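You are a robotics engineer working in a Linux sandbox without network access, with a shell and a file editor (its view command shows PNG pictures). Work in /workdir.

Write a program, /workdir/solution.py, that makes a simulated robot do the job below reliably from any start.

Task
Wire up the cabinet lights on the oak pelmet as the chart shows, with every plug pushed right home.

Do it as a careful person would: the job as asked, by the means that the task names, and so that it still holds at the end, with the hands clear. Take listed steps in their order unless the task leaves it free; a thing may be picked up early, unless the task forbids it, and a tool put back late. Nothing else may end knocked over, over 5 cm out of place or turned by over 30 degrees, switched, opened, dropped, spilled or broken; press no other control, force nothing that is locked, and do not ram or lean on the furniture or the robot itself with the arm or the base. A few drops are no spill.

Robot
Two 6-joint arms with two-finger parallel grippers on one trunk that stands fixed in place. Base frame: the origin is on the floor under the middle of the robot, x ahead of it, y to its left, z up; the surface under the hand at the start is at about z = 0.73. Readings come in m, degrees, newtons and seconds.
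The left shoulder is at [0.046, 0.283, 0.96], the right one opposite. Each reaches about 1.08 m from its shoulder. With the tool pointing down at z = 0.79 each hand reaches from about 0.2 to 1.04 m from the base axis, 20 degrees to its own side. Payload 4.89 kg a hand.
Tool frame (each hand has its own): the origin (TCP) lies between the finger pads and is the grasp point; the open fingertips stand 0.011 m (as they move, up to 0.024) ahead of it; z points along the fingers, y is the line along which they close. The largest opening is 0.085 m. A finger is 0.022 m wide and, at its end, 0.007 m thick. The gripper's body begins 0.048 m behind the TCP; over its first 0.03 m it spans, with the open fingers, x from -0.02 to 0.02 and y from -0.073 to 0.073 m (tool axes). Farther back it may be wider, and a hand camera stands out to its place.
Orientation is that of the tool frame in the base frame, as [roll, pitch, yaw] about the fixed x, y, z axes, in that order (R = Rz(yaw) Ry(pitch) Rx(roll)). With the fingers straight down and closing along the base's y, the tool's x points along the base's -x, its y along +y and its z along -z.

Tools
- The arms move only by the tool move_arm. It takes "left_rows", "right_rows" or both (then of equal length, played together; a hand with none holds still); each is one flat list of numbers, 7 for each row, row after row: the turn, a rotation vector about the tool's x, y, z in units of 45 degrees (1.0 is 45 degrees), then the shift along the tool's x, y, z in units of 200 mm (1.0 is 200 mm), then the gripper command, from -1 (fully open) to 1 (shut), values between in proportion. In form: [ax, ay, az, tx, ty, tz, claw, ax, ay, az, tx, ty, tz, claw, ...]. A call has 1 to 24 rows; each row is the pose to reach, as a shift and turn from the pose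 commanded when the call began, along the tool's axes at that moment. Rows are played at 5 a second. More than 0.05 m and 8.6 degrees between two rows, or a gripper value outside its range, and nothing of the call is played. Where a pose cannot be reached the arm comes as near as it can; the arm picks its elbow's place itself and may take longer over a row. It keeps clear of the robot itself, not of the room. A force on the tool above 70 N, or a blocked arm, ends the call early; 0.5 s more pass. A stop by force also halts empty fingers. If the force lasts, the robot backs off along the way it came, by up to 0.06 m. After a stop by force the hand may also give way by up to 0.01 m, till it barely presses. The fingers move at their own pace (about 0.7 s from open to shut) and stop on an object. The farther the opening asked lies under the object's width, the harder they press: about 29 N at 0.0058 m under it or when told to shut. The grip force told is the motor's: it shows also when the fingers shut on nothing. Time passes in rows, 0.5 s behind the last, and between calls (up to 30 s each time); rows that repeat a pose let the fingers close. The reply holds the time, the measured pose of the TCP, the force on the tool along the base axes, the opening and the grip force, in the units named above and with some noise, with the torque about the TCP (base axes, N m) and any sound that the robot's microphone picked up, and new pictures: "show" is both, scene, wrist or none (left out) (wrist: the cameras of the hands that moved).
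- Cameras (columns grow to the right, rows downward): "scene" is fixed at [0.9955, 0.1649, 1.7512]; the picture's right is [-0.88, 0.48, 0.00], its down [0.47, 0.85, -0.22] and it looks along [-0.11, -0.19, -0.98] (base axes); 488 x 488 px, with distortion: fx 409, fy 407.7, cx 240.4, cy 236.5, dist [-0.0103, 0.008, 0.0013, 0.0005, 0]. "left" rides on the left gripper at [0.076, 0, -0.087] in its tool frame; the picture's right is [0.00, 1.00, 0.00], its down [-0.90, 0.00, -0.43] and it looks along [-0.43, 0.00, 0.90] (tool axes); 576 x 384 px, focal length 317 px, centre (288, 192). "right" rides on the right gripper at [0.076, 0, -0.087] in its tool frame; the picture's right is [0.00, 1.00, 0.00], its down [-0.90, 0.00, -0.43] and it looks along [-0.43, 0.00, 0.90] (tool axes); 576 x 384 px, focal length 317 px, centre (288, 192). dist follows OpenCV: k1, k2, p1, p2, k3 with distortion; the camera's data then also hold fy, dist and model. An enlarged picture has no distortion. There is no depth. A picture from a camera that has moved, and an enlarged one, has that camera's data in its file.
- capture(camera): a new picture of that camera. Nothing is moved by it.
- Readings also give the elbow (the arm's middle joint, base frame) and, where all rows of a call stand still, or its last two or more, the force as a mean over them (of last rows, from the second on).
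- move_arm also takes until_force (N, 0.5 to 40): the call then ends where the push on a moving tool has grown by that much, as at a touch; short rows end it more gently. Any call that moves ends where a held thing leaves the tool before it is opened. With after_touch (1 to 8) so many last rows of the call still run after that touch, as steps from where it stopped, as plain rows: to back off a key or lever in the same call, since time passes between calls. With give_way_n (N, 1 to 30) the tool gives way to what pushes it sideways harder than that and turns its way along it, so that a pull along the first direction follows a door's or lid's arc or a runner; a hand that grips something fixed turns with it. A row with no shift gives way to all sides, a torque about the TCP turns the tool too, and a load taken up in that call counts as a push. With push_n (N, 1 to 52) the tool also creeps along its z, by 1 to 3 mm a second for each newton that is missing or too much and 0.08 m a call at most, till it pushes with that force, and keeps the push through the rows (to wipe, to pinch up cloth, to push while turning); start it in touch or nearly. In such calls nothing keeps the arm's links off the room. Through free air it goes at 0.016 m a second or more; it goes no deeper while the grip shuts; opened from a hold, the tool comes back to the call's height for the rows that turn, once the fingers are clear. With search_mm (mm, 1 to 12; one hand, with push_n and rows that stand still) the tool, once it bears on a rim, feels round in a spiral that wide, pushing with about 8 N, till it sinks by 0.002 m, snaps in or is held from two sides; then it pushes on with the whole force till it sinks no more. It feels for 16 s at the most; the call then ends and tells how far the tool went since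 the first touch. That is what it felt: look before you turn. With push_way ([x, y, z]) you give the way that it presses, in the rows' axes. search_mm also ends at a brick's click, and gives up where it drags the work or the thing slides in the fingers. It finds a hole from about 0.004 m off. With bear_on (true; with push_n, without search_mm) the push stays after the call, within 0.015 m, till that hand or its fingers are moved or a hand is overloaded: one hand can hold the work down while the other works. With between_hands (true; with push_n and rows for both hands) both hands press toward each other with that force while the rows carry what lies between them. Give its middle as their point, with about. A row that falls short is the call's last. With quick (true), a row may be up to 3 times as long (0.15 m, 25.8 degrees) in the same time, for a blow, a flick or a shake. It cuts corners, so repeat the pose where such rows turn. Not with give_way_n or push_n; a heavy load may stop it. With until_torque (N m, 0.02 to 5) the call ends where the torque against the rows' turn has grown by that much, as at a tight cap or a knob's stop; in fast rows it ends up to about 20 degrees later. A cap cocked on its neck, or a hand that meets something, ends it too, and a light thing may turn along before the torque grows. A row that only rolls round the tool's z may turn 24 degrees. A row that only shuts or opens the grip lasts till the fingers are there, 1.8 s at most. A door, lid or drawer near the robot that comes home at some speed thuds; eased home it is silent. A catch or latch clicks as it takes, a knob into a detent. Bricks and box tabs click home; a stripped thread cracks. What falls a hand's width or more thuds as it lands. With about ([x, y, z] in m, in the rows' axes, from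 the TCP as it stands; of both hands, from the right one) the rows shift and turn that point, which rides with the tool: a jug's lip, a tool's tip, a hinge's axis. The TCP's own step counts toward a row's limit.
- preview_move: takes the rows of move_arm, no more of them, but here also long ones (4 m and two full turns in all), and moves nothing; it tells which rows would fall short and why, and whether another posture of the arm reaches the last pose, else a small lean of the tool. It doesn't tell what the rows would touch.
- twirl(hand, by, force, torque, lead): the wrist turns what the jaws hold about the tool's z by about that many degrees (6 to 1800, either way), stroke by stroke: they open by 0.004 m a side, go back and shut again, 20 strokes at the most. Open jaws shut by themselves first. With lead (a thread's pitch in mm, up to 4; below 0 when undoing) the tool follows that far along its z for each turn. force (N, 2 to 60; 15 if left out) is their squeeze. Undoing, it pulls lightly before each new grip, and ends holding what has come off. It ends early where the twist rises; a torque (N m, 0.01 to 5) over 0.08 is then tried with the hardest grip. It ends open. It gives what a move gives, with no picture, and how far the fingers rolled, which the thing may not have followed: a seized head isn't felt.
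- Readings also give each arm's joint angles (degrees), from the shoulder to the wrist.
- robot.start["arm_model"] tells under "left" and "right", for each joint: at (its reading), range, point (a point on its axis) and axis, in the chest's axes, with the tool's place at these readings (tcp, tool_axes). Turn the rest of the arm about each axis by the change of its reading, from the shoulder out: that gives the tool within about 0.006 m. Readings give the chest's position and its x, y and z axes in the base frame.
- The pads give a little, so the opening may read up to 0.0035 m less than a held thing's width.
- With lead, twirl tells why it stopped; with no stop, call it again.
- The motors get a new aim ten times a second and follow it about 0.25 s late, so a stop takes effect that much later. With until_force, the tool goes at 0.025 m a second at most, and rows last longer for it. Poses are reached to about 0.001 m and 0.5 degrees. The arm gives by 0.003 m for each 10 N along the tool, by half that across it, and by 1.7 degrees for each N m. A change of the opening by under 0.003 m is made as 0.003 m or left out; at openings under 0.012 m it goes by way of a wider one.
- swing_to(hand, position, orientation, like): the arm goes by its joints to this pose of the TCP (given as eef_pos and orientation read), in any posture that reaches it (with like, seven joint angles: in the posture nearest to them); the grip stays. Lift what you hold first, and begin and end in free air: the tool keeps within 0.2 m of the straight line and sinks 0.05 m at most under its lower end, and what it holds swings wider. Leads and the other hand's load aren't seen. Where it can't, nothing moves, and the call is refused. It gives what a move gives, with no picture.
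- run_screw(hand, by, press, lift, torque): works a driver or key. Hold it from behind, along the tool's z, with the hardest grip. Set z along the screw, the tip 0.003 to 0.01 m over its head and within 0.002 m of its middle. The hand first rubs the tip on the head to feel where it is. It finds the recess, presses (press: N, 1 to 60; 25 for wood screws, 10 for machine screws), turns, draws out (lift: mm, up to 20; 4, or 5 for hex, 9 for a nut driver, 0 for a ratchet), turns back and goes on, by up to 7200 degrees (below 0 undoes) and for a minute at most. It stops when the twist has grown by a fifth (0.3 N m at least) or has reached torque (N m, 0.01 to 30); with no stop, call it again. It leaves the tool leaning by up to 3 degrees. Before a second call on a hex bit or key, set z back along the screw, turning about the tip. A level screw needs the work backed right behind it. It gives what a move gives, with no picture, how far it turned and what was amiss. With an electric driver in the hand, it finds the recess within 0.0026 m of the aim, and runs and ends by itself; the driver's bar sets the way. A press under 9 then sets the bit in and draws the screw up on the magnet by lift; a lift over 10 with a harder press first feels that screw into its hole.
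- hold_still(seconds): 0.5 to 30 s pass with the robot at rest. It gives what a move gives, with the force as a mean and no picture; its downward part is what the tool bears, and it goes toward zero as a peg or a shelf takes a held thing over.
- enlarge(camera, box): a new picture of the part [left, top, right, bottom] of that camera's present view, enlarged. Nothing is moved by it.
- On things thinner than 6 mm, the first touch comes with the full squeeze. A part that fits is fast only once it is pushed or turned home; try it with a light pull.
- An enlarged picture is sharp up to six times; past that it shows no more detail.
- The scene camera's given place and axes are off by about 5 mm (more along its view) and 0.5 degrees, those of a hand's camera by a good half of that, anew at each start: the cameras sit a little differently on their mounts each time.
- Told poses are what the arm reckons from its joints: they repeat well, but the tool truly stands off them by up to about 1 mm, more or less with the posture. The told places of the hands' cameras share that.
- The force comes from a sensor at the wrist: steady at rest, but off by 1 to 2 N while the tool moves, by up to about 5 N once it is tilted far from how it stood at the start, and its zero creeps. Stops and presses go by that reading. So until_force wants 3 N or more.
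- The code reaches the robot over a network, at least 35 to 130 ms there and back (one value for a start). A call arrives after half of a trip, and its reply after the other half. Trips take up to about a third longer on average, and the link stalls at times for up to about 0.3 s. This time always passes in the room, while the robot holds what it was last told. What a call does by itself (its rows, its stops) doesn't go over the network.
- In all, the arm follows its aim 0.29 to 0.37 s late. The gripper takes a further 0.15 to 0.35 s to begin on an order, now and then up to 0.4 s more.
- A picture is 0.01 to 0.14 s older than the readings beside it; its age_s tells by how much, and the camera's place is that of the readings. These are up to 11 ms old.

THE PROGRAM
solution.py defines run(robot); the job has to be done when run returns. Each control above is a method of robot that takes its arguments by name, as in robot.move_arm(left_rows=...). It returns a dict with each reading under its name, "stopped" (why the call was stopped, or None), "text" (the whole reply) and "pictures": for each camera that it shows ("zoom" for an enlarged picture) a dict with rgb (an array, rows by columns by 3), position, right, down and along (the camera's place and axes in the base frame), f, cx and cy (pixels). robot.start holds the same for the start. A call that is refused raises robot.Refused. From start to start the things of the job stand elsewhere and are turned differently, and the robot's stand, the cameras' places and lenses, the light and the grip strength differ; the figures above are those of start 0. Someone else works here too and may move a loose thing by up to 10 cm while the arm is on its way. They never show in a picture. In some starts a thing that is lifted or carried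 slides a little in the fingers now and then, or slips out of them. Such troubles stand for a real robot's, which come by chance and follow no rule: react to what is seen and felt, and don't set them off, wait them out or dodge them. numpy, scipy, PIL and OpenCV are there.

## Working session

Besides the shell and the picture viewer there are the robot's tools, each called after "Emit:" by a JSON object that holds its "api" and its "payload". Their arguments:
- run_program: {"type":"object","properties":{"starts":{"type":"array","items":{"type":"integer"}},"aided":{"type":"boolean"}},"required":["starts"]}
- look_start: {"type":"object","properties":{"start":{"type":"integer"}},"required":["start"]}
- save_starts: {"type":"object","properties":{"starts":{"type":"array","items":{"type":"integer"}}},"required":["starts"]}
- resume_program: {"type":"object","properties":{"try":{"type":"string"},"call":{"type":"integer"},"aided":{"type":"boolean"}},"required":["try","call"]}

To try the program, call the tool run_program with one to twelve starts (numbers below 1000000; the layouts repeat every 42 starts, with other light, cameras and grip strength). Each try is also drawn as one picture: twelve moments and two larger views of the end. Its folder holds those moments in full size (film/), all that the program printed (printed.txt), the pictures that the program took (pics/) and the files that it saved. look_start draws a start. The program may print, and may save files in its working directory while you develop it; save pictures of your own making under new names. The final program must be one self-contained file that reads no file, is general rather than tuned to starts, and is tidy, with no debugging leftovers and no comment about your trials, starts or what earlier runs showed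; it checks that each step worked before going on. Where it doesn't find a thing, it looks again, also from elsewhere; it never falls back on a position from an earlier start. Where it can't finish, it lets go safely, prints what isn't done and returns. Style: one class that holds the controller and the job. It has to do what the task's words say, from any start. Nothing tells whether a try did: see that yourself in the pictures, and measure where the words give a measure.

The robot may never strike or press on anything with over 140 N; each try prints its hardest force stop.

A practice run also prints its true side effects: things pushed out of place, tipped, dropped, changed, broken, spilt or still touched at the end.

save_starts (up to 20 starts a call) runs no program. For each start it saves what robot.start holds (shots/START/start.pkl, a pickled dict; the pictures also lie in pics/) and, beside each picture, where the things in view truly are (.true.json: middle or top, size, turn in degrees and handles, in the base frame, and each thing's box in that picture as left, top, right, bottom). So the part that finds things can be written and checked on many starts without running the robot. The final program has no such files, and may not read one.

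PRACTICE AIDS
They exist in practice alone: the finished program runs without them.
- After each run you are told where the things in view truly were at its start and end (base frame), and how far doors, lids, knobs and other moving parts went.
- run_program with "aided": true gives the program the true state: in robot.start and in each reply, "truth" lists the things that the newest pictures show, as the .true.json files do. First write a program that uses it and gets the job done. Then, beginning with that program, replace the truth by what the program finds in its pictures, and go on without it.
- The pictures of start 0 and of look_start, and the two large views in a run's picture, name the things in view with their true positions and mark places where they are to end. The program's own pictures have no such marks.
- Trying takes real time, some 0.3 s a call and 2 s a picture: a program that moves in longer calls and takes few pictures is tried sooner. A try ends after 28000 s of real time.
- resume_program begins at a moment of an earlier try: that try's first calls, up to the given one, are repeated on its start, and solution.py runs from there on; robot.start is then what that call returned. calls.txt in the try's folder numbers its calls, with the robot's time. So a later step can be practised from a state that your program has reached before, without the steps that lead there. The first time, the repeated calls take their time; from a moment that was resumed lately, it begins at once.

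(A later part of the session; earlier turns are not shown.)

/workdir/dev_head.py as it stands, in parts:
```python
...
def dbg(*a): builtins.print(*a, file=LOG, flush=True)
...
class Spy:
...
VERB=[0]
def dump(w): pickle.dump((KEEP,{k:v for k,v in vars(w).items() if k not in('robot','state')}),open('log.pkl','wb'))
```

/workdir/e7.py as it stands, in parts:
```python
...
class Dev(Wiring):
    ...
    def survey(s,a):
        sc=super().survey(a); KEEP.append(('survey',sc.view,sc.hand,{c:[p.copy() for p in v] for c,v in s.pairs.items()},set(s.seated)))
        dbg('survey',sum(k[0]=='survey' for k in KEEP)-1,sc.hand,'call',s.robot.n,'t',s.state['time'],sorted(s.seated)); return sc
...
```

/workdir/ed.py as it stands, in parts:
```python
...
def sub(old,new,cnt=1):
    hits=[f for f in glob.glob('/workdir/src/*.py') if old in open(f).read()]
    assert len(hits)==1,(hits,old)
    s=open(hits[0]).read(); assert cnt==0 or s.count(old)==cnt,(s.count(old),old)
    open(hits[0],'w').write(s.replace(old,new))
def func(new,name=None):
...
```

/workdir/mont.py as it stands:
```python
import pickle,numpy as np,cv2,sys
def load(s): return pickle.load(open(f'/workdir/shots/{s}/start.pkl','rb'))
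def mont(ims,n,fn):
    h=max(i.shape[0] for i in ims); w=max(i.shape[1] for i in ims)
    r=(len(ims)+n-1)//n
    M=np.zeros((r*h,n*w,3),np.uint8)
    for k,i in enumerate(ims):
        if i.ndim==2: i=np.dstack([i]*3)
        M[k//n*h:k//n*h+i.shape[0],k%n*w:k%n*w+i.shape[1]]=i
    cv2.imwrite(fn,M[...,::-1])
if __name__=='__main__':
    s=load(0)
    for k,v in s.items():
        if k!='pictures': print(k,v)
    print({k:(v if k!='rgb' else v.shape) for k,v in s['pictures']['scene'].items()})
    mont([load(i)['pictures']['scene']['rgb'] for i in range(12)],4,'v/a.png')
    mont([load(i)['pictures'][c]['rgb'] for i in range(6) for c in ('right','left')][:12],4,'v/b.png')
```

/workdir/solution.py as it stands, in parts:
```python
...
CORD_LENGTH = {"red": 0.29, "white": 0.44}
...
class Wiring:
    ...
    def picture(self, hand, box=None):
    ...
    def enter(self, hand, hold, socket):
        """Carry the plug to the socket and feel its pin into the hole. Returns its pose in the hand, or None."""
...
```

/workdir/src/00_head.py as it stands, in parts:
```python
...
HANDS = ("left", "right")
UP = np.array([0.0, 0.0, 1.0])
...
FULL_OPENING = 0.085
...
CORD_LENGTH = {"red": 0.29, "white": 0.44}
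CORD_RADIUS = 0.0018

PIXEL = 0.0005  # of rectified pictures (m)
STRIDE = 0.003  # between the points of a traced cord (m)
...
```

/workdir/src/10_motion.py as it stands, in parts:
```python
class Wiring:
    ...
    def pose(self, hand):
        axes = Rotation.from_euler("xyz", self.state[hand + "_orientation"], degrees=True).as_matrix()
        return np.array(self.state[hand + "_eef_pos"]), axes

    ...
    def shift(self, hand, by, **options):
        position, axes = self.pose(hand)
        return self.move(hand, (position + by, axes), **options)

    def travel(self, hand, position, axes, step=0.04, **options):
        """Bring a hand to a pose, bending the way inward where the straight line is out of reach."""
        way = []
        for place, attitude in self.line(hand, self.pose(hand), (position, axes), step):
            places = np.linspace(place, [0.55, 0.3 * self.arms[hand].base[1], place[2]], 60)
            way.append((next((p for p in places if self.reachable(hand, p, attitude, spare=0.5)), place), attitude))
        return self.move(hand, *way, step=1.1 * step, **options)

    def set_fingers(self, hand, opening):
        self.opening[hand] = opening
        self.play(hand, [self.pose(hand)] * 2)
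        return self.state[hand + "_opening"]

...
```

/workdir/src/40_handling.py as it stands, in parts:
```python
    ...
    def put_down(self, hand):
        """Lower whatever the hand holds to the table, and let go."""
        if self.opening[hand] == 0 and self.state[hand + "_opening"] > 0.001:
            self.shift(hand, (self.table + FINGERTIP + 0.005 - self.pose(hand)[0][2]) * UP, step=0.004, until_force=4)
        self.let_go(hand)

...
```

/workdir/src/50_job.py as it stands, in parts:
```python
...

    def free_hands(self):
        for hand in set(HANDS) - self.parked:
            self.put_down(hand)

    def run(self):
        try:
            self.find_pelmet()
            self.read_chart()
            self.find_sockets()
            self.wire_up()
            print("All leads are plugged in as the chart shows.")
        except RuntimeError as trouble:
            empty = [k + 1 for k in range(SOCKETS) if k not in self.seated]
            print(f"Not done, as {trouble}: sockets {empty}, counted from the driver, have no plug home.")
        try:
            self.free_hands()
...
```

```bash
cd /workdir && cat src/40_handling.py
```

```text
    # ---------------------------------------------------------------- planning a grip

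    def fixtures(self, hand, point):
        """Points on the pelmet and on the seated plugs, near this point."""
        row, _ = self.whereabouts(self.sockets[hand])
        profile = [(0.004, 0.004), (0.004, 0.014), *((0, up) for up in np.linspace(0.02, UNIT_HEIGHT, 6)), (-0.025, 0.068)]
        clouds = [self.spot(np.arange(row[0] - 0.1, row[-1] + 0.07, 0.005)[:, None], out, up) for out, up in profile]
        shell = box_corners(np.linspace(-BODY[0], BODY[0], 7), *np.outer(BODY[1:], [-1, 1]))
        stub = box_corners(-BODY[0] - np.linspace(0, 0.02, 6), *np.outer([0.003, 0.003], [-1, 1]))
        clouds += [placed(np.vstack([shell, stub]), self.home(hand, socket)) for socket in self.seated]
        points = np.vstack(clouds)
        return points[np.linalg.norm(points - point, axis=1) < 0.14]

    def hanging(self, points):
        """How far a cord that droops from a seated plug may be off the table at these points."""
        tails = self.sockets["left"][sorted(self.seated)] + (2 * BODY[0] + BOOT_LENGTH) * self.out
        distance = np.linalg.norm((points[:, None] - tails)[..., :2], axis=2).min(1, initial=1.0)
        return np.interp(distance, [0.02, 0.085], [SOCKET_HEIGHT, 0])

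    def clutter(self, scene, plug):
        """Points on top of the other cords, and of the other plugs, that lie round this plug."""
        mask = (scene.masks["red"] | scene.masks["white"]) & ~self.cover(scene, plug.colour, plug.pose, 3)
        stout = morph(mask, cv2.MORPH_OPEN, 19)
        near = np.linalg.norm(scene.grid[::3, ::3] - plug.pose[0], axis=2) < 0.06
        cords, plugs = (scene.grid[::3, ::3][near & part[::3, ::3]] for part in (mask & ~stout, stout))
        cords = cords[abs((cords - plug.pose[0]) @ plug.pose[1][:, 1]) > BODY[1]]
        return cords + np.outer(self.hanging(cords), UP), seen_at(scene.view, plugs, self.table + 2 * BODY[2])

    def grips(self, scene, plug, hand):
        """The ways in which this hand can take the plug, each with a cost."""
        fixtures = self.fixtures(hand, plug.pose[0])
        cords, plugs = self.clutter(scene, plug)
        pin = plug.pose[1][:, 0]
        frame = turn(heading(pin) * UP) @ turn([0, -np.arcsin(pin[2]), 0])
        ahead, aside, _ = placed(np.vstack([cords, plugs]), inverse((plug.pose[0], frame))).T
        beside = ahead[abs(aside) < 0.014]
        snagged = np.sum(abs(beside - 0.015) < 0.017) > 5
        flanked = min(np.sum(abs(beside - 0.021) < 0.008), np.sum(abs(beside + 0.018) < 0.01)) > 5
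        retreat = snagged * (0.004 * UP - 0.045 * pin * [1, 1, 0])  # draws the pin out from under a cord
        grips = []
        for yaw, lean, roll in itertools.product((0, np.pi), (0, -10, 10, 20), (0, -6, 6, -11, 11, -16, 16, -20, 20)):
            axes = frame @ turn(np.radians([roll, 0, 0])) @ turn(np.radians([0, -lean, 0])) @ downward(yaw)
            if not all(self.reachable(hand, plug.pose[0] - FINGERTIP * axes[:, 2] + by + up * UP, axes)
                       for by in (0, retreat) for up in (-0.005, 0.07)):
                continue
            for opening, back, floor in itertools.product((0.026, 0.019), (0.006, 0.002, 0.011), (0.0014, 0.0042)):
                position = plug.pose[0] - back * pin - 0.005 * UP - FINGERTIP * axes[:, 2]
                tips = box_corners((-PAD, PAD), np.array([-1, 1]) * (opening / 2 + 0.006), [FINGERTIP])
                raised = max(self.table + floor - placed(tips, (position, axes))[:, 2].min(), 0)
                tool = position + raised * UP, axes
                room = gripper_clearance(np.vstack([fixtures, fixtures - retreat]), tool, opening)
                if raised > 0.006 or room < 0.002:
                    continue
                x, y, z = placed(cords, inverse(tool)).T
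                under = (abs(x) < PAD + 0.001) & (abs(y) < opening / 2 + 0.009)
                cost = (abs(lean) / 10 + abs(roll) / 4 + 700 * raised + 250 * abs(back - 0.006) + (opening < 0.02)
                        + 1000 * max(0.006 - room, 0) + 0.1 * under.sum() + 0.2 * (z[under] < FINGERTIP).sum()
                        + 3000 * max(0.002 - gripper_clearance(plugs, tool, opening), 0) + 2 * snagged + 20 * flanked)
                grips.append(Record(cost=cost, hand=hand, tool=tool, opening=opening, firm=raised < 0.0035, retreat=retreat,
                                    hold=squared(compose(inverse(tool), (plug.pose[0], frame)))))
        return grips

    def shyness(self, point):
        """The cost of gripping where that has been tried before."""
        return 12 * sum(np.linalg.norm((place - point)[:2]) < 0.015 for place in self.handled)

    def errand(self, grip, socket):
        """What it costs to bring a plug that is taken like this to the socket; None if it can't get there."""
        hand = grip.hand
        position, axes = compose(self.home(hand, socket), inverse(grip.hold))
        if not grip.firm or not all(self.reachable(hand, position + out * self.out, axes) for out in (0, 0.05)):
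            return None
        swung = abs(self.yaw(hand, position, axes) - self.yaw(hand, *grip.tool))
        if swung > np.radians(190) or gripper_clearance(self.fixtures(hand, position), (position, axes), 0.02) < 0.0015:
            return None
        return 0.4 * swung ** 2

    def best_grip(self, grips, socket):
        """The cheapest of these grips. One that isn't direct only serves to lay the plug somewhere better."""
        best = Record(total=np.inf)
        for grip in sorted(grips, key=lambda grip: grip.cost):
            if grip.cost < best.total:
                errand = self.errand(grip, socket)
                total = grip.cost + (DETOUR + 1 if errand is None else errand)
                best = min(best, Record(**vars(grip), total=total, direct=errand is not None), key=lambda g: g.total)
        return best

    # ---------------------------------------------------------------- taking and laying down

    def triangulate(self, views, colour, flat):
        """The pose of a plug that may rest on a cord or hang, given how it would lie if it were flat."""
        guesses = [(seen_at(views[0], flat[0], flat[0][2] + up), flat[1]) for up in (0, 0.007, 0.015)]
        pose, share = max((fit_plug(views, colour, guess, [4, 4, 6, 8, 15, 8], 0.003) for guess in guesses),
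                          key=lambda fit: fit[1])
        if share < 0.4:
            raise RuntimeError("the plug is not where it was seen")
        if pose[0][2] - flat[0][2] < 0.0016 and abs(pose[1][2, 0]) < 0.07:
            pose, _ = fit_plug(views, colour, flat, [3, 3, 0.2, 1, 0.1, 8])
        return pose

    def take(self, plug, grip, socket):
        """Look closely at the plug from two places, and grip it. Returns the grip that was used."""
        def plan():
            chosen = self.best_grip(self.grips(scene, plug, hand), socket)
            if chosen.total > limit:
                raise RuntimeError("there is less room to take the plug than it seemed")
            self.opening[hand] = chosen.opening
            return chosen

        hand, colour, (position, axes) = grip.hand, plug.colour, plug.pose
        attitude, limit = grip.tool[1], grip.total + 0.7 * self.shyness(position)
        hovers = [(position + attitude @ ([ahead, 0, -0.2] - CAMERA_PLACE), attitude) for ahead in (0.035, 0.05, 0.075)]
        inward = unit((self.arms[hand].base - position) * [1, 1, 0])
        hovers = [(place + back * inward, attitude) for back in (0, 0.02, 0.05) for place, _ in hovers]
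        if not self.look_from(hand, hovers):
            raise RuntimeError("the plug is out of reach")
        along, out = self.whereabouts(position)
        views = [self.close_up(hand, position, 2)]
        scene = self.top_view(views[0], hand, (along - 0.09, along + 0.09), (out - 0.09, out + 0.09))
        same = [other for other in self.free_plugs(scene, colour)
                if np.linalg.norm(other.pose[0] - position) < 0.012 and other.pose[1][:, 0] @ axes[:, 0] > 0.8]
        if not same:
            raise RuntimeError("the plug is not where it was seen")
        plug = same[0]
        plug.pose, _ = fit_plug(views, colour, plug.pose, [3, 3, 0.1, 1, 0.1, 8])
        position, axes = plan().tool
        self.travel(hand, position + 0.07 * UP, axes, step=0.025)
        self.shift(hand, -0.045 * UP, step=0.025, rest=2)
        views.append(self.close_up(hand, plug.pose[0], 3))
        plug.pose = self.triangulate(views, colour, plug.pose)
        grip = plan()
        grip.hold = self.grasp(hand, grip.tool, plug.pose)
        if grip.retreat.any():
            position, axes = self.pose(hand)
            self.move(hand, (position + grip.retreat * UP, axes), (position + grip.retreat, axes), step=0.005, until_force=6)
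        return grip

    def lower(self, hand, position, axes):
        """Come down gently on a pose, and stop at a touch."""
        self.move(hand, (position + 0.018 * UP, axes), (position, axes), step=0.003, until_force=4)
        return np.linalg.norm(self.pose(hand)[0] - position) < 0.004

    def grasp(self, hand, tool, pose):
        """Come down and shut on the plug at this pose. Returns its pose in the hand."""
        if not self.lower(hand, *tool):
            raise RuntimeError("something is in the fingers' way")
        self.set_fingers(hand, 0.0)
        if not self.holds_plug(hand):
            raise RuntimeError("the fingers did not shut on the plug alone")
        return squared(compose(inverse(self.pose(hand)), pose))

    def holds_plug(self, hand):
        return abs(self.state[hand + "_opening"] - 2 * BODY[1]) < 0.002

    def let_go(self, hand, opening=0.021):
        """Open a little, and draw the hand up clear of the work."""
        if self.opening[hand] == 0:
            self.set_fingers(hand, max(opening, self.state[hand + "_opening"] + 0.006))
        position, axes = self.pose(hand)
        if (rise := self.table + 0.115 - position[2]) > 0.002:
            self.travel(hand, position + rise * UP, axes, step=0.02, rest=0)

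    def put_down(self, hand):
        """Lower whatever the hand holds to the table, and let go."""
        if self.opening[hand] == 0 and self.state[hand + "_opening"] > 0.001:
            self.shift(hand, (self.table + FINGERTIP + 0.005 - self.pose(hand)[0][2]) * UP, step=0.004, until_force=4)
        self.let_go(hand)

    def carry(self, hand, position, axes, rest=0):
        """Bring what the hand holds to a pose, unless a cord draws tight."""
        if self.travel(hand, position, axes, step=0.015, rest=rest, until_force=6):
            self.strained |= self.seated
            raise RuntimeError("the lead is caught or has slipped")

    def lift(self, hand):
        """Raise a plug over the seated ones, and far enough from the face to be turned."""
        position, axes = self.pose(hand)
        position = np.r_[position[:2], self.table + SOCKET_HEIGHT + 0.045]
        self.carry(hand, position, axes)
        if (away := 0.055 - self.whereabouts(position)[1]) > 0:
            self.carry(hand, position + away * self.out, axes)

    def open_ground(self, points):
        """How far these points are from anything that lies on the table."""
        return ndimage.map_coordinates(self.scene.room, np.moveaxis(self.on_map(self.scene, points), -1, 0)[::-1], order=1)

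    def lay_down(self, hand, hold, socket):
        """Lay the held plug on open ground before its socket. Returns where."""
        self.lift(hand)
        station, _ = self.whereabouts((2 * self.sockets[hand][socket] + self.sockets[hand][self.far_end[socket]]) / 3)
        choices = np.array(list(itertools.product(np.linspace(-0.1, 0.1, 11), np.linspace(0.075, 0.165, 7),
                                                  np.radians([0, -35, 35, -70, 70, -110, 110]))))
        poses = [(self.spot(station + aside, out, BODY[2] + 0.001), turn((heading(-self.out) + skew) * UP))
                 for aside, out, skew in choices]
        room = self.open_ground(np.array([placed(np.outer([-0.015, 0, 0.012], [1, 0, 0]), pose) for pose in poses]))
        costs = 400 * np.maximum(0.025 - room.min(1), 0) + abs(choices - [0, 0.1, 0]) @ [20, 20, 2]
        for k in np.argsort(costs):
            position, axes = compose(poses[k], inverse(hold))
            if (all(self.reachable(hand, position + up * UP, axes) for up in (0, 0.05))
                    and abs(self.yaw(hand, position, axes) - self.yaw(hand, *self.pose(hand))) < np.radians(150)):
                self.carry(hand, position + 0.048 * UP, axes)
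                self.lower(hand, position, axes)
                self.let_go(hand)
                return poses[k][0]
        raise RuntimeError("there is no place to lay the plug")

    def drags(self, cord, k, anchor, socket):
        """Where a cord that is taken at point k may be pulled to: the cost, the place and the turn of each."""
        pulls = np.array([length * turn(angle * UP)[:, 0] for angle in np.radians(np.arange(0, 360, 15))
                          for length in (0.06, 0.09, 0.12, 0.16)])
        plug = cord[0] + (BODY[0] + BOOT_LENGTH) * unit(cord[0] - cord[3])
        for end in np.linspace(cord[k], cord[k] + pulls, 10):
            leash = plug - end
            plug = end + leash * np.minimum(1, (k * STRIDE + 0.028) / np.linalg.norm(leash, axis=1, keepdims=True))
        body = plug + np.multiply.outer([-0.018, 0, 0.018], unit(leash))
        dragged = np.linalg.norm(cord[k:] - end[:, None], axis=2) > 0.7 * STRIDE * np.arange(len(cord) - k)
        strand = np.linspace(end, cord[k + dragged.sum(1) - 1], 20)
        twist = wrap(heading(-leash.T) - heading(cord[k + 2] - cord[k - 2]))
        cost = (twist ** 2 + 400 * np.maximum(0.022 - self.open_ground(body).min(0), 0)
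                + 100 * np.maximum(0.02 - self.open_ground(end), 0)
                + 300 * np.maximum(0.05 - np.linalg.norm(strand - plug, axis=2).min(0), 0)
                + 40 * np.maximum(np.linalg.norm(plug - self.sockets["left"][socket], axis=1) - 0.2, 0))
        along, out = self.whereabouts(np.array([*body, end]))
        good = (abs(along) < 0.42).all(0) & (abs(out - 0.21) < 0.15).all(0) & (np.linalg.norm(body[0] - cord[0], axis=1) > 0.025)
        if anchor:
            good &= np.linalg.norm(end - anchor.pose[0], axis=1) < (len(cord) - k) * STRIDE - 0.015
        return zip(cost[good], end[good], np.clip(twist[good], -1.2, 1.2))

    def best_tow(self, hand, cord, anchor, socket):
        """Where to take a cord and where to drag it, so that the plug at its start comes into the open.
        anchor is the plug that holds the cord's far end, if any."""
        options, hanging = [], self.hanging(cord)
        tips = box_corners((-0.008, 0, 0.008), (-0.012, 0.012), [0])
        for k in range(6, len(cord) - 30, 2):
            yaw = heading(cord[k + 2] - cord[k - 2])
            starts = cord[k] + np.outer([0, -0.005, 0.005], turn(yaw * UP)[:, 1])
            room = [self.open_ground(placed(tips, (start, turn(yaw * UP)))).min() for start in starts]
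            if max(room) > 0.003 and self.open_ground(cord[k - 3:k + 4]).max() < 0.001:
                cost = 0.06 * k + 1000 * max(0.008 - max(room), 0) + 1000 * hanging[k] + self.shyness(cord[k])
                start = starts[np.argmax(room)]
                options += [(cost + more, start, yaw, end, twist) for more, end, twist in self.drags(cord, k, anchor, socket)]
        for cost, start, yaw, end, twist in sorted(options, key=lambda option: option[0])[:400]:
            for facing in sorted((yaw, yaw + np.pi), key=np.cos):
                tool, goal = ((np.r_[place[:2], self.table + FINGERTIP + 0.001], downward(facing + by))
                              for place, by in ((start, 0), (end, twist)))
                if (all(self.reachable(hand, place + up * UP, axes) for place, axes in (tool, goal) for up in (0, 0.09))
                        and all(gripper_clearance(self.fixtures(hand, pose[0]), pose, 0.02) > 0.003 for pose in (tool, goal))):
                    return Record(cost=cost, hand=hand, tool=tool, goal=goal)
        return None

    def tow(self, plan):
        """Drag a plug into the open by its cord."""
        hand, (position, axes) = plan.hand, plan.tool
        self.use(hand)
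        self.opening[hand] = 0.017
        self.travel(hand, position + 0.09 * UP, axes)
        self.shift(hand, -0.06 * UP, step=0.025)
        if not self.lower(hand, position, axes) or not 0.001 < self.set_fingers(hand, 0.0) < 3 * CORD_RADIUS:
            raise RuntimeError("the fingers did not shut on the cord alone")
        self.lift(hand)
        position, axes = plan.goal
        self.carry(hand, position + 0.045 * UP, axes)
        self.put_down(hand)

    # ---------------------------------------------------------------- plugging in

    def held(self, hand, colour, hold):
        """Where the plug now lies in the hand; None if it has slid too far to be pushed in."""
        if not self.holds_plug(hand):
            return None
        guess = compose(self.pose(hand), hold)
        pose, share = fit_plug([self.close_up(hand, guess[0], 3)], colour, guess, [1, 0.5, 1, 1, 1, 1], 0.003)
        now = squared(compose(inverse(self.pose(hand)), pose))
        return now if share > 0.4 and np.linalg.norm(now[0] - hold[0]) < 0.003 else None

    def enter(self, hand, hold, socket):
        """Carry the plug to the socket and feel its pin into the hole. Returns its pose in the hand, or None."""
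        colour, home = self.colour[socket], self.home(hand, socket)
        position, axes = compose(home, inverse(hold))
        self.lift(hand)
        self.carry(hand, position + 0.045 * self.out + 0.025 * UP, axes, rest=2)
        if (hold := self.held(hand, colour, hold)) is None:
            return None
        position, axes = compose(home, inverse(hold))
        before = position + (PIN_LENGTH[colour] + 0.003) * self.out
        self.carry(hand, before + 0.004 * self.out + 0.022 * UP, axes)
        self.carry(hand, before, axes, rest=1)
        self.snapped = False
        self.latched.discard(socket)
        self.tries[socket] += 1
        width = min(2 + 2 * self.tries[socket], 10)
        tip = placed(np.array([BODY[0] + PIN_LENGTH[colour], 0, 0]), hold)
        self.play(hand, [self.pose(hand)] * 3, push_n=16, search_mm=width, push_way=hold[1][:, 0].tolist(),
                  about=tip.tolist())
        depth, aside, above = compose(inverse(home), compose(self.pose(hand), hold))[0] + [PIN_LENGTH[colour], 0, 0]
        if self.snapped or (depth > 0.003 and np.hypot(aside, above) < 0.0006 * width):
            return hold
        self.shift(hand, 0.035 * self.out, step=0.006)
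        return None

    def push_home(self, hand, hold, socket):
        """Push straight in, allowing for the arm's give; harder if the plug has yet to snap."""
        home = self.home(hand, socket)
        offset = np.clip(compose(inverse(home), compose(self.pose(hand), hold))[0][1:], -0.0003, 0.0003)
        for force in (26, 38):
            aim = np.r_[ARM_GIVE * force, offset], turn([0, -WRIST_GIVE * force * hold[0][2], 0])
            self.move(hand, compose(compose(home, aim), inverse(hold)), step=0.001, until_force=force)
            self.shift(hand, ARM_GIVE * (self.force(hand) @ self.out) * 0.8 * self.out)
            if self.snapped:
                self.latched.add(socket)
            if self.snapped or socket in self.latched & self.strained:
                break
        self.strained.discard(socket)

    def inspect(self, hand, socket):
        """Look down on a socket, and from aside too unless its plug is clearly home. Returns the plug's pose, if any."""
        position, axes = self.home(hand, socket)
        toward = np.sign((self.arms[hand].base - position) @ self.along) * self.along
        views = []
        for aside in (0, 0.06):
            shifts = np.outer(aside + np.array([0, 0.02, 0.04]), toward)
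            if not self.look_from(hand, [self.vantage(position + 0.19 * UP + by, position + by / 2) for by in shifts]):
                raise RuntimeError("the socket is out of reach")
            views.append(self.close_up(hand, position, 3))
            pose, share = max((fit_plug(views, self.colour[socket], (position + out * self.out, axes), [3, 2, 2, 5, 8, 5])
                               for out in (0, 0.004, 0.008)), key=lambda fit: fit[1])
            if share > 0.78 and self.is_home(hand, pose, socket):
                break
        return pose if share > 0.3 else None

    def is_home(self, hand, pose, socket):
        return (pose[0] - self.home(hand, socket)[0]) @ self.out < 0.0017

    def regrip(self, hand, pose, socket):
        """Take a fresh grip on a plug that is in its socket, and set it straight. Returns its pose in the hand."""
        pin = pose[1][:, 0]
        axes = turn(swing(-self.out, pin)) @ downward(heading(self.out if self.out[0] < 0 else -self.out))
        position = pose[0] - 0.008 * pin - (FINGERTIP - 0.008) * axes[:, 2]
        self.opening[hand] = 0.024
        self.move(hand, (position + 0.06 * UP, axes))
        hold = self.grasp(hand, (position, axes), pose)
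        position, axes = compose(self.home(hand, socket), inverse(hold))
        gap = (pose[0] - self.home(hand, socket)[0]) @ self.out
        self.snapped = False
        self.move(hand, (position + gap * self.out, axes), step=0.001, until_force=10)
        return hold

    def verify(self, socket):
        """See whether a socket's plug is right home. One that isn't is pushed again, and at last taken out."""
        hand = min(HANDS, key=lambda h: np.linalg.norm(self.arms[h].base - self.sockets[h][socket]) + 0.03 * (h in self.parked))
        for pushes in range(3):
            pose = self.inspect(hand, socket)
            self.seated.discard(socket)
            if pose is None:
                return
            if socket in self.latched - self.strained and self.is_home(hand, pose, socket):
                break
            if pushes < 2:
                self.push_home(hand, self.regrip(hand, pose, socket), socket)
                self.let_go(hand)
            elif self.tries[socket] < 3:
                hold = self.regrip(hand, pose, socket)
                self.shift(hand, 0.06 * self.out, step=0.004)
                self.note_move(self.colour[socket], pose[0], self.lay_down(hand, hold, socket))
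                return
        else:
            print(f"The plug in socket {socket + 1} goes no deeper, but may not be right home.")
        self.seated.add(socket)
```

```bash
cd /workdir && cat dev_head.py e7.py; sed -n 218,240p runs/017_start174/calls.txt | cut -c1-260; ls runs/017_start174 runs/017_start174/film
```

```text
import pickle, time, builtins, traceback
LOG = open('out.txt', 'w')
np.set_printoptions(suppress=True, linewidth=200, precision=4, legacy='1.25')
def dbg(*a): builtins.print(*a, file=LOG, flush=True)
def pstr(p): return f"{(p[0]*1e3).round(1)} {Rotation.from_matrix(p[1]).as_euler('xyz',degrees=True).round(1)}"
KEEP=[]
_fit=fit_plug
def fit_plug(views,colour,guess,*a,**k):
    r=_fit(views,colour,guess,*a,**k); KEEP.append(('fit',list(views),colour,guess,a,k,r))
    dbg('  fit',len(KEEP)-1,len(views),pstr(r[0]),round(r[1],2),'| tool',pstr(compose(inverse(views[-1].tool),r[0])))
    return r
class Spy:
    def __init__(s,r): s.r=r; s.start=r.start; s.Refused=r.Refused; s.n=0
    def __getattr__(s,name):
        def f(**k):
            s.n+=1
            o=getattr(s.r,name)(**k)
            if name=='move_arm':
                h='left' if 'left_rows' in k else 'right'
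                opt={a:b for a,b in k.items() if 'rows' not in a and a not in('push_way','about')}
                extra={a:b for a,b in o.items() if not a.startswith(('left','right','chest')) and a not in('time','text','pictures','stopped','truth')}
                if o['stopped'] or extra or VERB[0]: dbg('   #',s.n,o['time'],h,opt,(o['stopped'] or '')[:75],o[h+'_eef_pos'],o[h+'_orientation'],o[h+'_force'],o[h+'_opening'],extra)
            return o
        return f
VERB=[0]
def dump(w): pickle.dump((KEEP,{k:v for k,v in vars(w).items() if k not in('robot','state')}),open('log.pkl','wb'))
def print(*a): dbg('PRINT',*a)
class Dev(Wiring):
    def mm(s,p): return np.multiply(s.whereabouts(p),1e3).round()
    def survey(s,a):
        sc=super().survey(a); KEEP.append(('survey',sc.view,sc.hand,{c:[p.copy() for p in v] for c,v in s.pairs.items()},set(s.seated)))
        dbg('survey',sum(k[0]=='survey' for k in KEEP)-1,sc.hand,'call',s.robot.n,'t',s.state['time'],sorted(s.seated)); return sc
    def trace_leads(s,sc,c):
        P=super().trace_leads(sc,c)
        dbg('  seen',c,' '.join('%s(%d,%d,%d)>%s:%.0f'%('' if p.socket is None else 'S',*s.mm(p.pose[0]),np.degrees(wrap(heading(p.pose[1][:,0])-heading(-s.out))),p.mate and [q is p.mate for q in P].index(True),p.certainty) for p in P)); return P
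    def take(s,p,g,k):
        dbg('TAKE',p.colour,s.mm(p.pose[0]),'->',k,g.hand,round(g.total,1),g.direct)
        g=super().take(p,g,k); dbg(' took',round(g.total,1),g.direct,pstr(g.hold),s.state[g.hand+'_opening'],'retreat' if g.retreat.any() else ''); return g
    def held(s,h,c,hold):
        r=super().held(h,c,hold); dbg(' held' if r else 'SLID',r and pstr(r),len(KEEP)-1); return r
    def push_home(s,h,hold,k):
        rel=lambda: pstr(compose(inverse(s.home(h,k)),compose(s.pose(h),hold)))
        a=rel(); b=s.snapped; st=k in s.strained&s.latched; super().push_home(h,hold,k); r=s.snapped; dbg('REPUSH' if st else ' push' if r else 'NOSNAP',a,b,rel(),r)
    def inspect(s,h,k):
        r=super().inspect(h,k); dbg(' inspect' if r and s.is_home(h,r,k) else 'NOTHOME',k,r and pstr(compose(inverse(s.home(h,k)),r)),len(KEEP)-1); return r
    def looks_taken(s,sc,k):
        r=super().looks_taken(sc,k)
        if r!=(k in s.seated): dbg('DOUBT',k,r)
        return r
    def lay_down(s,*a):
        r=super().lay_down(*a); dbg('LAID',s.mm(r)); return r
    def tow(s,p):
        dbg('TOW',p.hand,s.mm(p.tool[0]),s.mm(p.goal[0]),round(p.cost,1)); VERB[0]=1
        try: super().tow(p)
        finally: VERB[0]=0
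def run(robot):
    w=Dev(Spy(robot))
    try: w.run()
    except Exception: dbg('CRASH',traceback.format_exc())
    dbg('END',w.state['time'],w.origin,w.along); w.scene=None; dump(w)
218 314.6 s enlarge
219 314.7 s enlarge
220 325.6 s move_arm
221 329.0 s move_arm
222 329.1 s enlarge
223 331.7 s move_arm
224 333.2 s move_arm
225 333.2 s enlarge
226 336.8 s move_arm
227 338.2 s move_arm
228 340.8 s move_arm
229 342.5 s move_arm
230 345.8 s move_arm
231 347.3 s move_arm
232 349.0 s move_arm
233 351.3 s move_arm
234 353.6 s move_arm
235 353.6 s capture
236 353.7 s enlarge
237 353.8 s enlarge
238 353.8 s enlarge
239 353.9 s enlarge
240 354.0 s enlarge
runs/017_start174:
calls.txt
film
film.png
log.pkl
out.txt
pics
printed.txt
solution.py

runs/017_start174/film:
00_0s.png
01_25s.png
02_59s.png
03_96s.png
04_127s.png
05_166s.png
06_249s.png
07_326s.png
08_405s.png
09_501s.png
10_705s.png
11_791s.png
```

```bash
cd /workdir && cat sv.py fv.py; grep -n "" runs/017_start174/out.txt | sed -n '/survey 4/,/survey 5/p' | cut -c1-200; ls runs/017_start174/pics | wc -l; ls runs/017_start174/pics | sed -n '/^22[0-9]/p;/^23[0-9]/p'
```

```text
from off import *
K,d=pickle.load(open(f'runs/{sys.argv[1]}/log.pkl','rb')); w=mk(d)
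S=[k for k in K if k[0]=='survey']; ims=[]
both='m' in sys.argv
for i in [a for a in sys.argv[2:] if a!='m']:
    _,v,h,pairs,seated=S[int(i)]; w.seated=seated; w.pairs=pairs
    sc=w.top_view(v,h,(-.4,.44),(0,.40)); P=[]
    if both:
      for c in CORD_LENGTH:
        try: P+=w.trace_leads(sc,c)
        except Exception as e: print(e)
    a=draw_scene(w,sc,P,.44 if both else .3)
    cv2.putText(a[0],i,(5,20),0,.7,(255,255,0),2)
    ims+=a if both else a[:1]
mont(ims,2 if both else 3,'v/a.png')
from off import *
ims=[]; C={}
for a in sys.argv[1:]:
    if '_' in a: K,d=pickle.load(open(f'runs/{a}/log.pkl','rb')); continue
    _,views,c,g,aa,k,r=K[int(a.rstrip('*'))]
    for v in (views if a.endswith('*') else views[-1:]):
        im=cv2.resize(draw_fit(v,c,r[0]),(480,320),interpolation=cv2.INTER_AREA); cv2.putText(im,a+' %.2f'%r[1],(5,20),0,.6,(255,255,0),2); ims.append(im)
mont(ims,3,'v/a.png')
81:survey 4 left call 219 t 314.2 [5, 6, 7, 9]
82:  seen red (-154,252,-64)>1:261 (-137,291,-64)>0:261 (-36,131,-84)>3:261 (-35,172,-84)>2:261
83:  seen white (-40,42,125)>1:inf (-15,76,125)>0:inf
84:TAKE red [-36. 131.] -> 0 right 6.5 True
85:  fit 44 1 [745.8 -54.2 736. ] [ 0.  -0.  96.8] 0.89 | tool [ 42.7  -0.1 112.4] [179.8   0.1  -1.7]
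86:  fit 45 2 [746.  -54.1 736.4] [-1.3 -0.6 96.5] 0.92 | tool [ 6.3 -0.1 47.5] [178.8   0.5   0.2]
87:  fit 46 2 [746.  -54.1 736.4] [ 1.6  1.3 96.5] 0.92 | tool [ 6.4 -0.1 47.4] [-178.3   -1.4    0.2]
88:  fit 47 2 [746.  -54.1 736.4] [ 1.6  1.3 96.4] 0.92 | tool [ 6.4 -0.1 47.4] [-178.3   -1.4    0.2]
89:  fit 48 2 [746.  -54.2 736.1] [-0.6 -0.  96.6] 0.92 | tool [ 6.3 -0.1 47.7] [179.5  -0.1   0.1]
90: took 6.6 True [ 5.9 -0.  22.3] [180.   -0.2   0. ] 0.0124 
91:   # 229 342.5 right {'until_force': 6} stopped in row 2 (right hand): the force on the tool changed by as much as  [0.7394, -0.0722, 0.8049] [179.9, -0.4, 102.9] [-3.1, 3.4, -0.7] 0.0124 {'stopped
92:PRINT Trying again: the lead is caught or has slipped.
93:   # 230 345.8 right {'until_force': 4} stopped in row 13 (right hand): the force on the tool changed by as much as [0.7401, -0.071, 0.7623] [179.8, -0.5, 102.5] [-2.4, 2.9, 1.1] 0.0124 {'stopped i
94:   # 233 351.3 right {} stopped in row 9 (right hand): the force on the tool passed its limit at 91 [0.709, -0.0086, 0.9804] [-174.6, -2.4, 155.5] [0.2, 0.2, 0.2] 0.0853 {'stops so far': '1, the ha
95:PRINT Trying again: stopped in row 9 (right hand): the force on the tool passed its limit at 91 N (the readings are from after the stop); the commanded pose is now the measured one.
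96:   # 234 353.6 right {}  [0.7613, -0.1581, 1.1457] [179.2, -3.5, 179.6] [0.6, 0.1, -0.3] 0.0853 {'stops so far': '1, the hardest at 91 N'}
97:survey 5 right call 241 t 353.6 [5, 6, 7, 9]
424
220_zoom.json
220_zoom.png
224_zoom.json
224_zoom.png
230_zoom.json
230_zoom.png
```

```bash
cd /workdir && python sv.py 017_start174 4 5 6 && cp v/a.png v/b.png && python fv.py 017_start174 48* && python -c "
import cv2,numpy as np
a=cv2.imread('v/a.png');b=cv2.imread('v/b.png');w=max(a.shape[1],b.shape[1])
p=lambda x:np.pad(x,((0,0),(0,w-x.shape[1]),(0,0)))
cv2.imwrite('v/a.png',np.vstack([p(b),p(a)]))"
```

```text
(no output)
```

View /workdir/v/a.png

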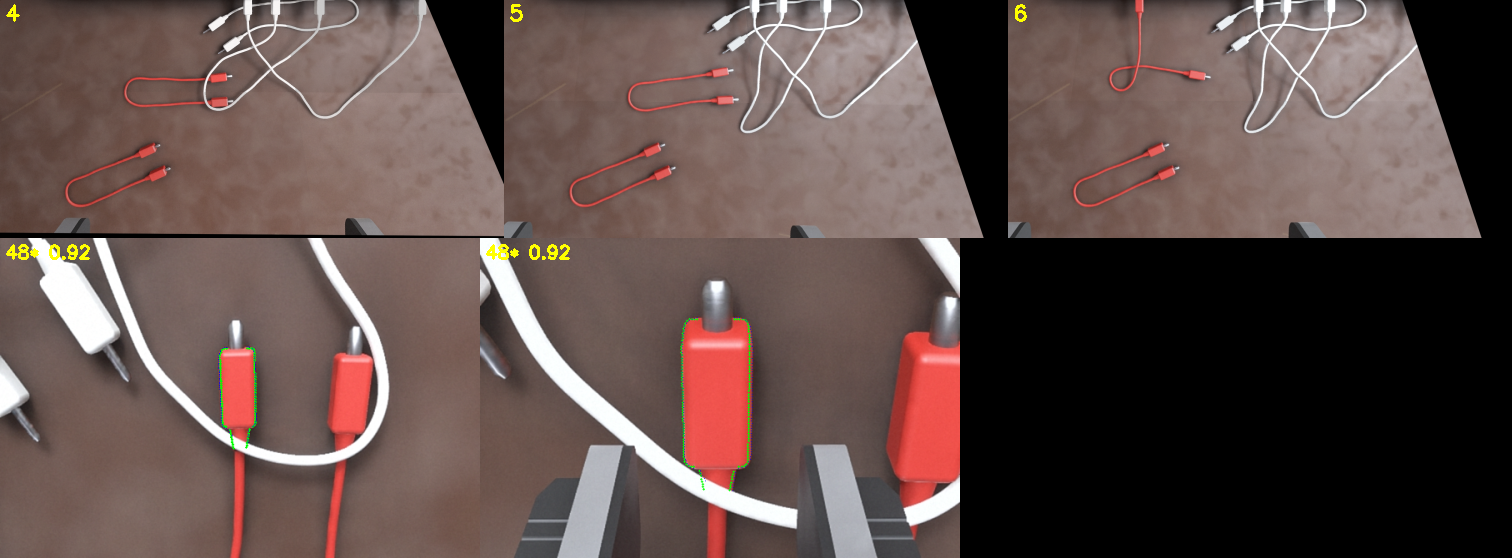

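```bash
cd /workdir && ls *.py; cat off.py | head -50; grep -l "log.pkl" e*.py; cat ed.py; cat e8.py 2>/dev/null
```

```text
a1.py
a10.py
a11.py
a12.py
a2.py
a3.py
a4.py
a5.py
a6.py
a7.py
a8.py
a9.py
base.py
dev_head.py
e1.py
e2.py
e3.py
e4.py
e5.py
e6.py
e7.py
ed.py
fv.py
kin.py
mkres.py
mont.py
off.py
pl.py
rs.py
solution.py
sv.py
t.py
t1.py
t2.py
vis.py
x1.py
import glob,pickle,time,sys
exec(''.join(open(f).read() for f in sorted(glob.glob('/workdir/src/*.py'))))
from mont import mont
np.set_printoptions(suppress=True, linewidth=200, precision=4, legacy='1.25')
def mk(d):
    w=Wiring.__new__(Wiring); w.__dict__.update(d); return w
def draw_fit(v,c,pose):
    im=v.rgb.copy()
    f=plug_edges(v,c,pose,.0007)
    if f:
      for q,e,w in zip(project(v,placed(f[0],pose)),f[2],f[3]):
        cv2.circle(im,tuple(np.round(q).astype(int)),1,(0,255,0),-1)
        if w>.4: cv2.circle(im,tuple(np.round(e).astype(int)),0,(0,0,255),-1)
    return im
def pstr(p): return f"{(p[0]*1e3).round(1)} {Rotation.from_matrix(p[1]).as_euler('xyz',degrees=True).round(1)}"
def draw_scene(w,scene,plugs,f=.5):
    im=sample(scene.view.rgb,project(scene.view,scene.grid))
    m=im//2; m[scene.masks['white']]=255; m[scene.masks['red']]=(255,0,0); m[~scene.seen]=(0,0,60)
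    cols=[(0,255,0),(0,160,255),(255,255,0),(255,0,255),(0,255,255),(255,128,0)]
    for k,p in enumerate(plugs):
        a,b=w.on_map(scene,placed(np.array([[-.013,0,0],[.03,0,0]]),p.pose)).astype(int)
        cv2.arrowedLine(m,tuple(a),tuple(b),cols[k%6],3)
        if getattr(p,'cord',None) is not None:
            for q in w.on_map(scene,p.cord)[k%3::3]: cv2.circle(m,tuple(q.astype(int)),3,cols[k%6],-1)
    return [cv2.resize(x,None,fx=f,fy=f,interpolation=cv2.INTER_AREA) for x in (im,m)]
e4.py
e5.py
import re,glob
def sub(old,new,cnt=1):
    hits=[f for f in glob.glob('/workdir/src/*.py') if old in open(f).read()]
    assert len(hits)==1,(hits,old)
    s=open(hits[0]).read(); assert cnt==0 or s.count(old)==cnt,(s.count(old),old)
    open(hits[0],'w').write(s.replace(old,new))
def func(new,name=None):
    name=name or re.search(r'def (\w+)\(',new).group(1)
    for f in glob.glob('/workdir/src/*.py'):
        s=open(f).read(); m=re.search(r'^( *)def %s\(.*\n(?:\1 +.*\n|\n(?=\n*\1 ))*'%name,s,re.M)
        if m:
            new=new.strip('\n')
            open(f,'w').write(s[:m.start()]+(new+'\n' if new else '')+s[m.end()+(0 if new else 1):]); return
    raise KeyError(name)
```

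```bash
cd /workdir && cat mkres.py; cat e5.py | head -20; cp -r src src_017; cat > /tmp/p.py <<'EOF'
from ed import *
func('''
    def carry(self, hand, position, axes, rest=0):
        """Bring what the hand holds to a pose. Where a cord draws tight, go back to slacken it."""
        start, attitude = self.pose(hand)
        if self.travel(hand, position, axes, step=0.015, rest=rest, until_force=6):
            self.strained |= self.seated
            self.travel(hand, np.r_[start[:2], self.pose(hand)[0][2]], attitude, step=0.015, until_force=12)
            raise RuntimeError("the lead is caught or has slipped")
''')
func('''
    def free_hands(self):
        """Put down what the hands hold, and raise them slowly, shaking off any cord that hangs on the fingers."""
        for hand in set(HANDS) - self.parked:
            self.put_down(hand)
            for force in (5, 8, 12, 20):
                position, axes = self.pose(hand)
                position[2] = max(position[2], self.table + LOOP_REACH)
                if not self.travel(hand, position, axes, step=0.015, until_force=force):
                    break
                self.strained |= self.seated
                self.shift(hand, -0.03 * UP)
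                for opening in (FULL_OPENING, 0.02):
                    self.set_fingers(hand, opening)
''')
sub('CORD_RADIUS = 0.0018\n','CORD_RADIUS = 0.0018\nLOOP_REACH = 0.3  # how high a lead that is plugged in at both ends can be lifted\n')
EOF
PYTHONPATH=. python /tmp/p.py
```

```text
import pickle,sys
from off import *
K,d=pickle.load(open(f'runs/{sys.argv[1]}/log.pkl','rb'))
print('STATE=',repr(pickle.dumps(d))); print('SEATED=',sys.argv[2])
def run(robot):
    w=Wiring(robot); D={}
    try:
        w.find_pelmet(); dbg(w.origin,w.along,w.state['time'])
        w.leads=w.read_chart(); dbg(w.leads,w.ridge,w.state['time'])
        for hand in sorted(HANDS, key=lambda hand: hand in w.parked):
            D[hand]=w.view_sockets(hand,.23); dbg(hand,len(D[hand]),w.state['time'])
    except Exception: dbg(traceback.format_exc())
    pickle.dump((D,{k:v for k,v in vars(w).items() if k not in('robot','state')}),open('log.pkl','wb'))
```

```bash
cd /workdir && python mkres.py 017_start174 "{5,6,7,9}" > /tmp/state.py && cat > e8.py <<'EOF'
def run(robot):
    w=Dev(Spy(robot)); w.__dict__.update(pickle.loads(STATE)); w.seated=set(SEATED); w.latched=set(SEATED); w.strained=set(); w.handled=[]; w.tries=[0]*10
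    w.pairs={c:[] for c in CORD_LENGTH}; w.parked={'left'}; VERB[0]=1
    try:
        if w.state['right_opening']<.015:
            w.opening['right']=0
            try: w.enter('right',(np.array([.0059,0,.0223]),np.diag([1.,-1,-1])),0)
            except RuntimeError as e: dbg(e)
        else: w.opening['right']=.021
        w.free_hands(); w.picture('right'); robot.capture(camera='scene')
        w.survey(0)
    except Exception: dbg('CRASH',traceback.format_exc())
    w.scene=None; dump(w)
EOF
cat src/*.py dev_head.py e7.py /tmp/state.py e8.py > solution.py
```

```text
(no output)
```

Emit:
{"api": "resume_program", "payload": {"try": "017_start174", "call": 232}}

```text
start 174: the program ran to its end; ended at 368 s after 15 calls; force stops 0; side effects: none; picture: runs/018_start174/film.png
truly, at the start (base frame, m): red supply lead middle [0.923, -0.248, 0.733]; red supply plug middle [0.905, -0.155, 0.736], turned 122.0 degrees; red supply plug middle [0.867, -0.172, 0.736], turned 101.0 degrees; red supply lead middle [0.77, -0.147, 0.733]; red supply plug middle [0.787, -0.053, 0.736], turned 99.0 degrees; red supply plug middle [0.745, -0.055, 0.736], turned 79.0 degrees; white lamp lead middle [0.78, -0.09, 0.733]; white lamp plug middle [0.809, 0.039, 0.736], turned 54.0 degrees; white lamp plug middle [0.767, 0.046, 0.736], turned 92.0 degrees; white lamp lead middle [0.813, 0.323, 0.732]; white lamp plug middle [0.81, 0.189, 0.736], turned 86.0 degrees; white lamp plug middle [0.769, 0.196, 0.736], turned 81.0 degrees; white lamp lead middle [0.642, 0.076, 0.732]; white lamp plug middle [0.693, -0.036, 0.736], turned 111.0 degrees; white lamp plug middle [0.659, -0.06, 0.736], turned 178.0 degrees; wiring chart middle [0.4, -0.023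, 0.863], turned 92.0 degrees
truly, at the end (base frame, m): red supply lead middle [0.923, -0.248, 0.733]; red supply plug middle [0.905, -0.155, 0.736], turned 122.0 degrees; red supply plug middle [0.867, -0.172, 0.736], turned 101.0 degrees; red supply lead middle [0.774, -0.148, 0.733]; red supply plug middle [0.784, -0.052, 0.736], turned -157.0 degrees; red supply plug middle [0.738, -0.06, 0.736], turned 55.0 degrees; white lamp lead middle [0.737, 0.009, 0.748]; white lamp plug middle [0.626, 0.103, 0.76], turned 79.0 degrees; white lamp plug middle [0.626, 0.033, 0.76], turned -166.0 degrees; white lamp lead middle [0.738, 0.128, 0.747]; white lamp plug middle [0.626, -0.01, 0.76], turned -34.0 degrees; white lamp plug middle [0.626, 0.261, 0.76], turned -154.0 degrees; white lamp lead middle [0.642, 0.076, 0.732]; white lamp plug middle [0.693, -0.036, 0.736], turned 68.0 degrees; white lamp plug middle [0.659, -0.06, 0.736], turned 178.0 degrees; wiring chart middle [0.4, -0.023, 0.863], turned 92.0 degrees
```

Emit:
{"api": "resume_program", "payload": {"try": "017_start174", "call": 228}}

```text
start 174: the program ran to its end; ended at 371 s after 21 calls; force stops 0; side effects: none; picture: runs/019_start174/film.png
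truly, at the start (base frame, m): red supply lead middle [0.923, -0.248, 0.733]; red supply plug middle [0.905, -0.155, 0.736], turned 122.0 degrees; red supply plug middle [0.867, -0.172, 0.736], turned 101.0 degrees; red supply lead middle [0.77, -0.147, 0.733]; red supply plug middle [0.787, -0.053, 0.736], turned 99.0 degrees; red supply plug middle [0.745, -0.055, 0.736], turned 79.0 degrees; white lamp lead middle [0.78, -0.09, 0.733]; white lamp plug middle [0.809, 0.039, 0.736], turned 54.0 degrees; white lamp plug middle [0.767, 0.046, 0.736], turned 92.0 degrees; white lamp lead middle [0.813, 0.323, 0.732]; white lamp plug middle [0.81, 0.189, 0.736], turned 86.0 degrees; white lamp plug middle [0.769, 0.196, 0.736], turned 81.0 degrees; white lamp lead middle [0.642, 0.076, 0.732]; white lamp plug middle [0.693, -0.036, 0.736], turned 111.0 degrees; white lamp plug middle [0.659, -0.06, 0.736], turned 178.0 degrees; wiring chart middle [0.4, -0.023, 0.863], turned 92.0 degrees
truly, at the end (base frame, m): red supply lead middle [0.923, -0.248, 0.733]; red supply plug middle [0.905, -0.155, 0.736], turned 122.0 degrees; red supply plug middle [0.867, -0.172, 0.736], turned 101.0 degrees; red supply lead middle [0.77, -0.146, 0.733]; red supply plug middle [0.784, -0.052, 0.736], turned 128.0 degrees; red supply plug middle [0.748, -0.054, 0.736], turned -22.0 degrees; white lamp lead middle [0.741, 0.014, 0.748]; white lamp plug middle [0.626, 0.103, 0.76], turned 78.0 degrees; white lamp plug middle [0.626, 0.033, 0.76], turned -170.0 degrees; white lamp lead middle [0.738, 0.128, 0.746]; white lamp plug middle [0.626, -0.01, 0.76], turned -38.0 degrees; white lamp plug middle [0.626, 0.261, 0.76], turned -155.0 degrees; white lamp lead middle [0.642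, 0.076, 0.732]; white lamp plug middle [0.693, -0.036, 0.736], turned 111.0 degrees; white lamp plug middle [0.659, -0.06, 0.736], turned 178.0 degrees; wiring chart middle [0.4, -0.023, 0.863], turned 92.0 degrees
```

```bash
cd /workdir && cut -c1-210 runs/018_start174/out.txt runs/019_start174/out.txt; ls runs/018_start174/pics runs/019_start174/pics | grep png
```

```text
   # 1 351.1 right {'until_force': 5} stopped in row 3 (right hand): the force on the tool changed by as much as  [0.739, -0.0706, 0.8695] [180.0, -0.6, 102.5] [-2.6, 2.5, -1.7] 0.0211 {'stopped in row 3 (right
   # 2 352.1 right {}  [0.7406, -0.0726, 0.8404] [179.8, -0.5, 102.5] [-0.8, 0.4, -0.2] 0.0211 {}
   # 3 354.0 right {}  [0.739, -0.0707, 0.8385] [-179.8, -0.7, 102.8] [-3.7, 3.3, -2.3] 0.0849 {}
   # 4 355.9 right {}  [0.7406, -0.0717, 0.8402] [179.6, -0.4, 102.3] [-0.8, 0.2, 0.5] 0.0195 {}
   # 5 364.3 right {'until_force': 8}  [0.7406, -0.0716, 1.0299] [179.7, -0.4, 102.3] [-0.8, 0.4, -0.1] 0.0195 {}
   # 7 367.8 right {}  [0.7149, -0.0657, 1.1073] [-179.9, 2.9, -179.7] [-0.2, 0.1, 0.0] 0.0849 {}
survey 0 right call 14 t 367.8 [5, 6, 7, 9]
   # 1 341.7 right {'until_force': 6}  [0.7464, -0.06, 0.805] [180.0, -0.2, 96.7] [-1.3, 0.3, -0.8] 0.0124 {}
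   # 2 343.3 right {'until_force': 6} stopped in row 2 (right hand): the force on the tool changed by as much as  [0.7394, -0.0725, 0.805] [-179.9, -0.5, 102.6] [-3.4, 3.6, -0.4] 0.0124 {'stopped in row 2 (righ
   # 3 344.8 right {'until_force': 12}  [0.7488, -0.0612, 0.8051] [179.7, 0.6, 96.5] [-1.9, 0.5, 0.3] 0.0124 {}
the lead is caught or has slipped
   # 4 348.1 right {'until_force': 4}  [0.7487, -0.0607, 0.7595] [179.7, 0.5, 96.5] [-0.9, 0.8, 0.7] 0.0124 {}
   # 5 349.5 right {}  [0.7487, -0.0607, 0.7595] [179.7, 0.5, 96.5] [-0.2, -0.1, 0.9] 0.0211 {}
   # 6 351.2 right {}  [0.7487, -0.0609, 0.8441] [179.7, 0.5, 96.5] [-1.2, 0.9, -0.9] 0.0211 {}
   # 7 353.4 right {'until_force': 5} stopped in row 3 (right hand): the force on the tool changed by as much as  [0.7475, -0.0607, 0.872] [179.8, 0.4, 96.5] [-1.6, 1.9, -2.0] 0.0208 {'stopped in row 3 (right h
   # 8 354.5 right {}  [0.7492, -0.0614, 0.8428] [179.7, 0.5, 96.5] [-0.3, -0.1, 0.4] 0.0211 {}
   # 9 356.6 right {}  [0.749, -0.0612, 0.8428] [179.7, 0.5, 96.5] [-0.5, -0.1, 0.6] 0.0853 {}
   # 10 358.4 right {}  [0.749, -0.0612, 0.8428] [179.7, 0.6, 96.5] [-0.1, 0.0, 0.7] 0.0201 {}
   # 11 366.9 right {'until_force': 8}  [0.7486, -0.0618, 1.0301] [179.7, 0.6, 96.5] [-0.5, 0.5, -0.3] 0.0201 {}
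   # 13 370.6 right {}  [0.715, -0.0664, 1.1064] [-180.0, 2.6, 179.9] [-0.2, -0.2, 0.1] 0.0849 {}
survey 0 right call 20 t 370.6 [5, 6, 7, 9]
273_right.png
274_scene.png
276_right.png
277_zoom.png
278_zoom.png
279_zoom.png
280_zoom.png
281_zoom.png
282_zoom.png
275_right.png
276_scene.png
278_right.png
279_zoom.png
280_zoom.png
281_zoom.png
282_zoom.png
283_zoom.png
284_zoom.png
```

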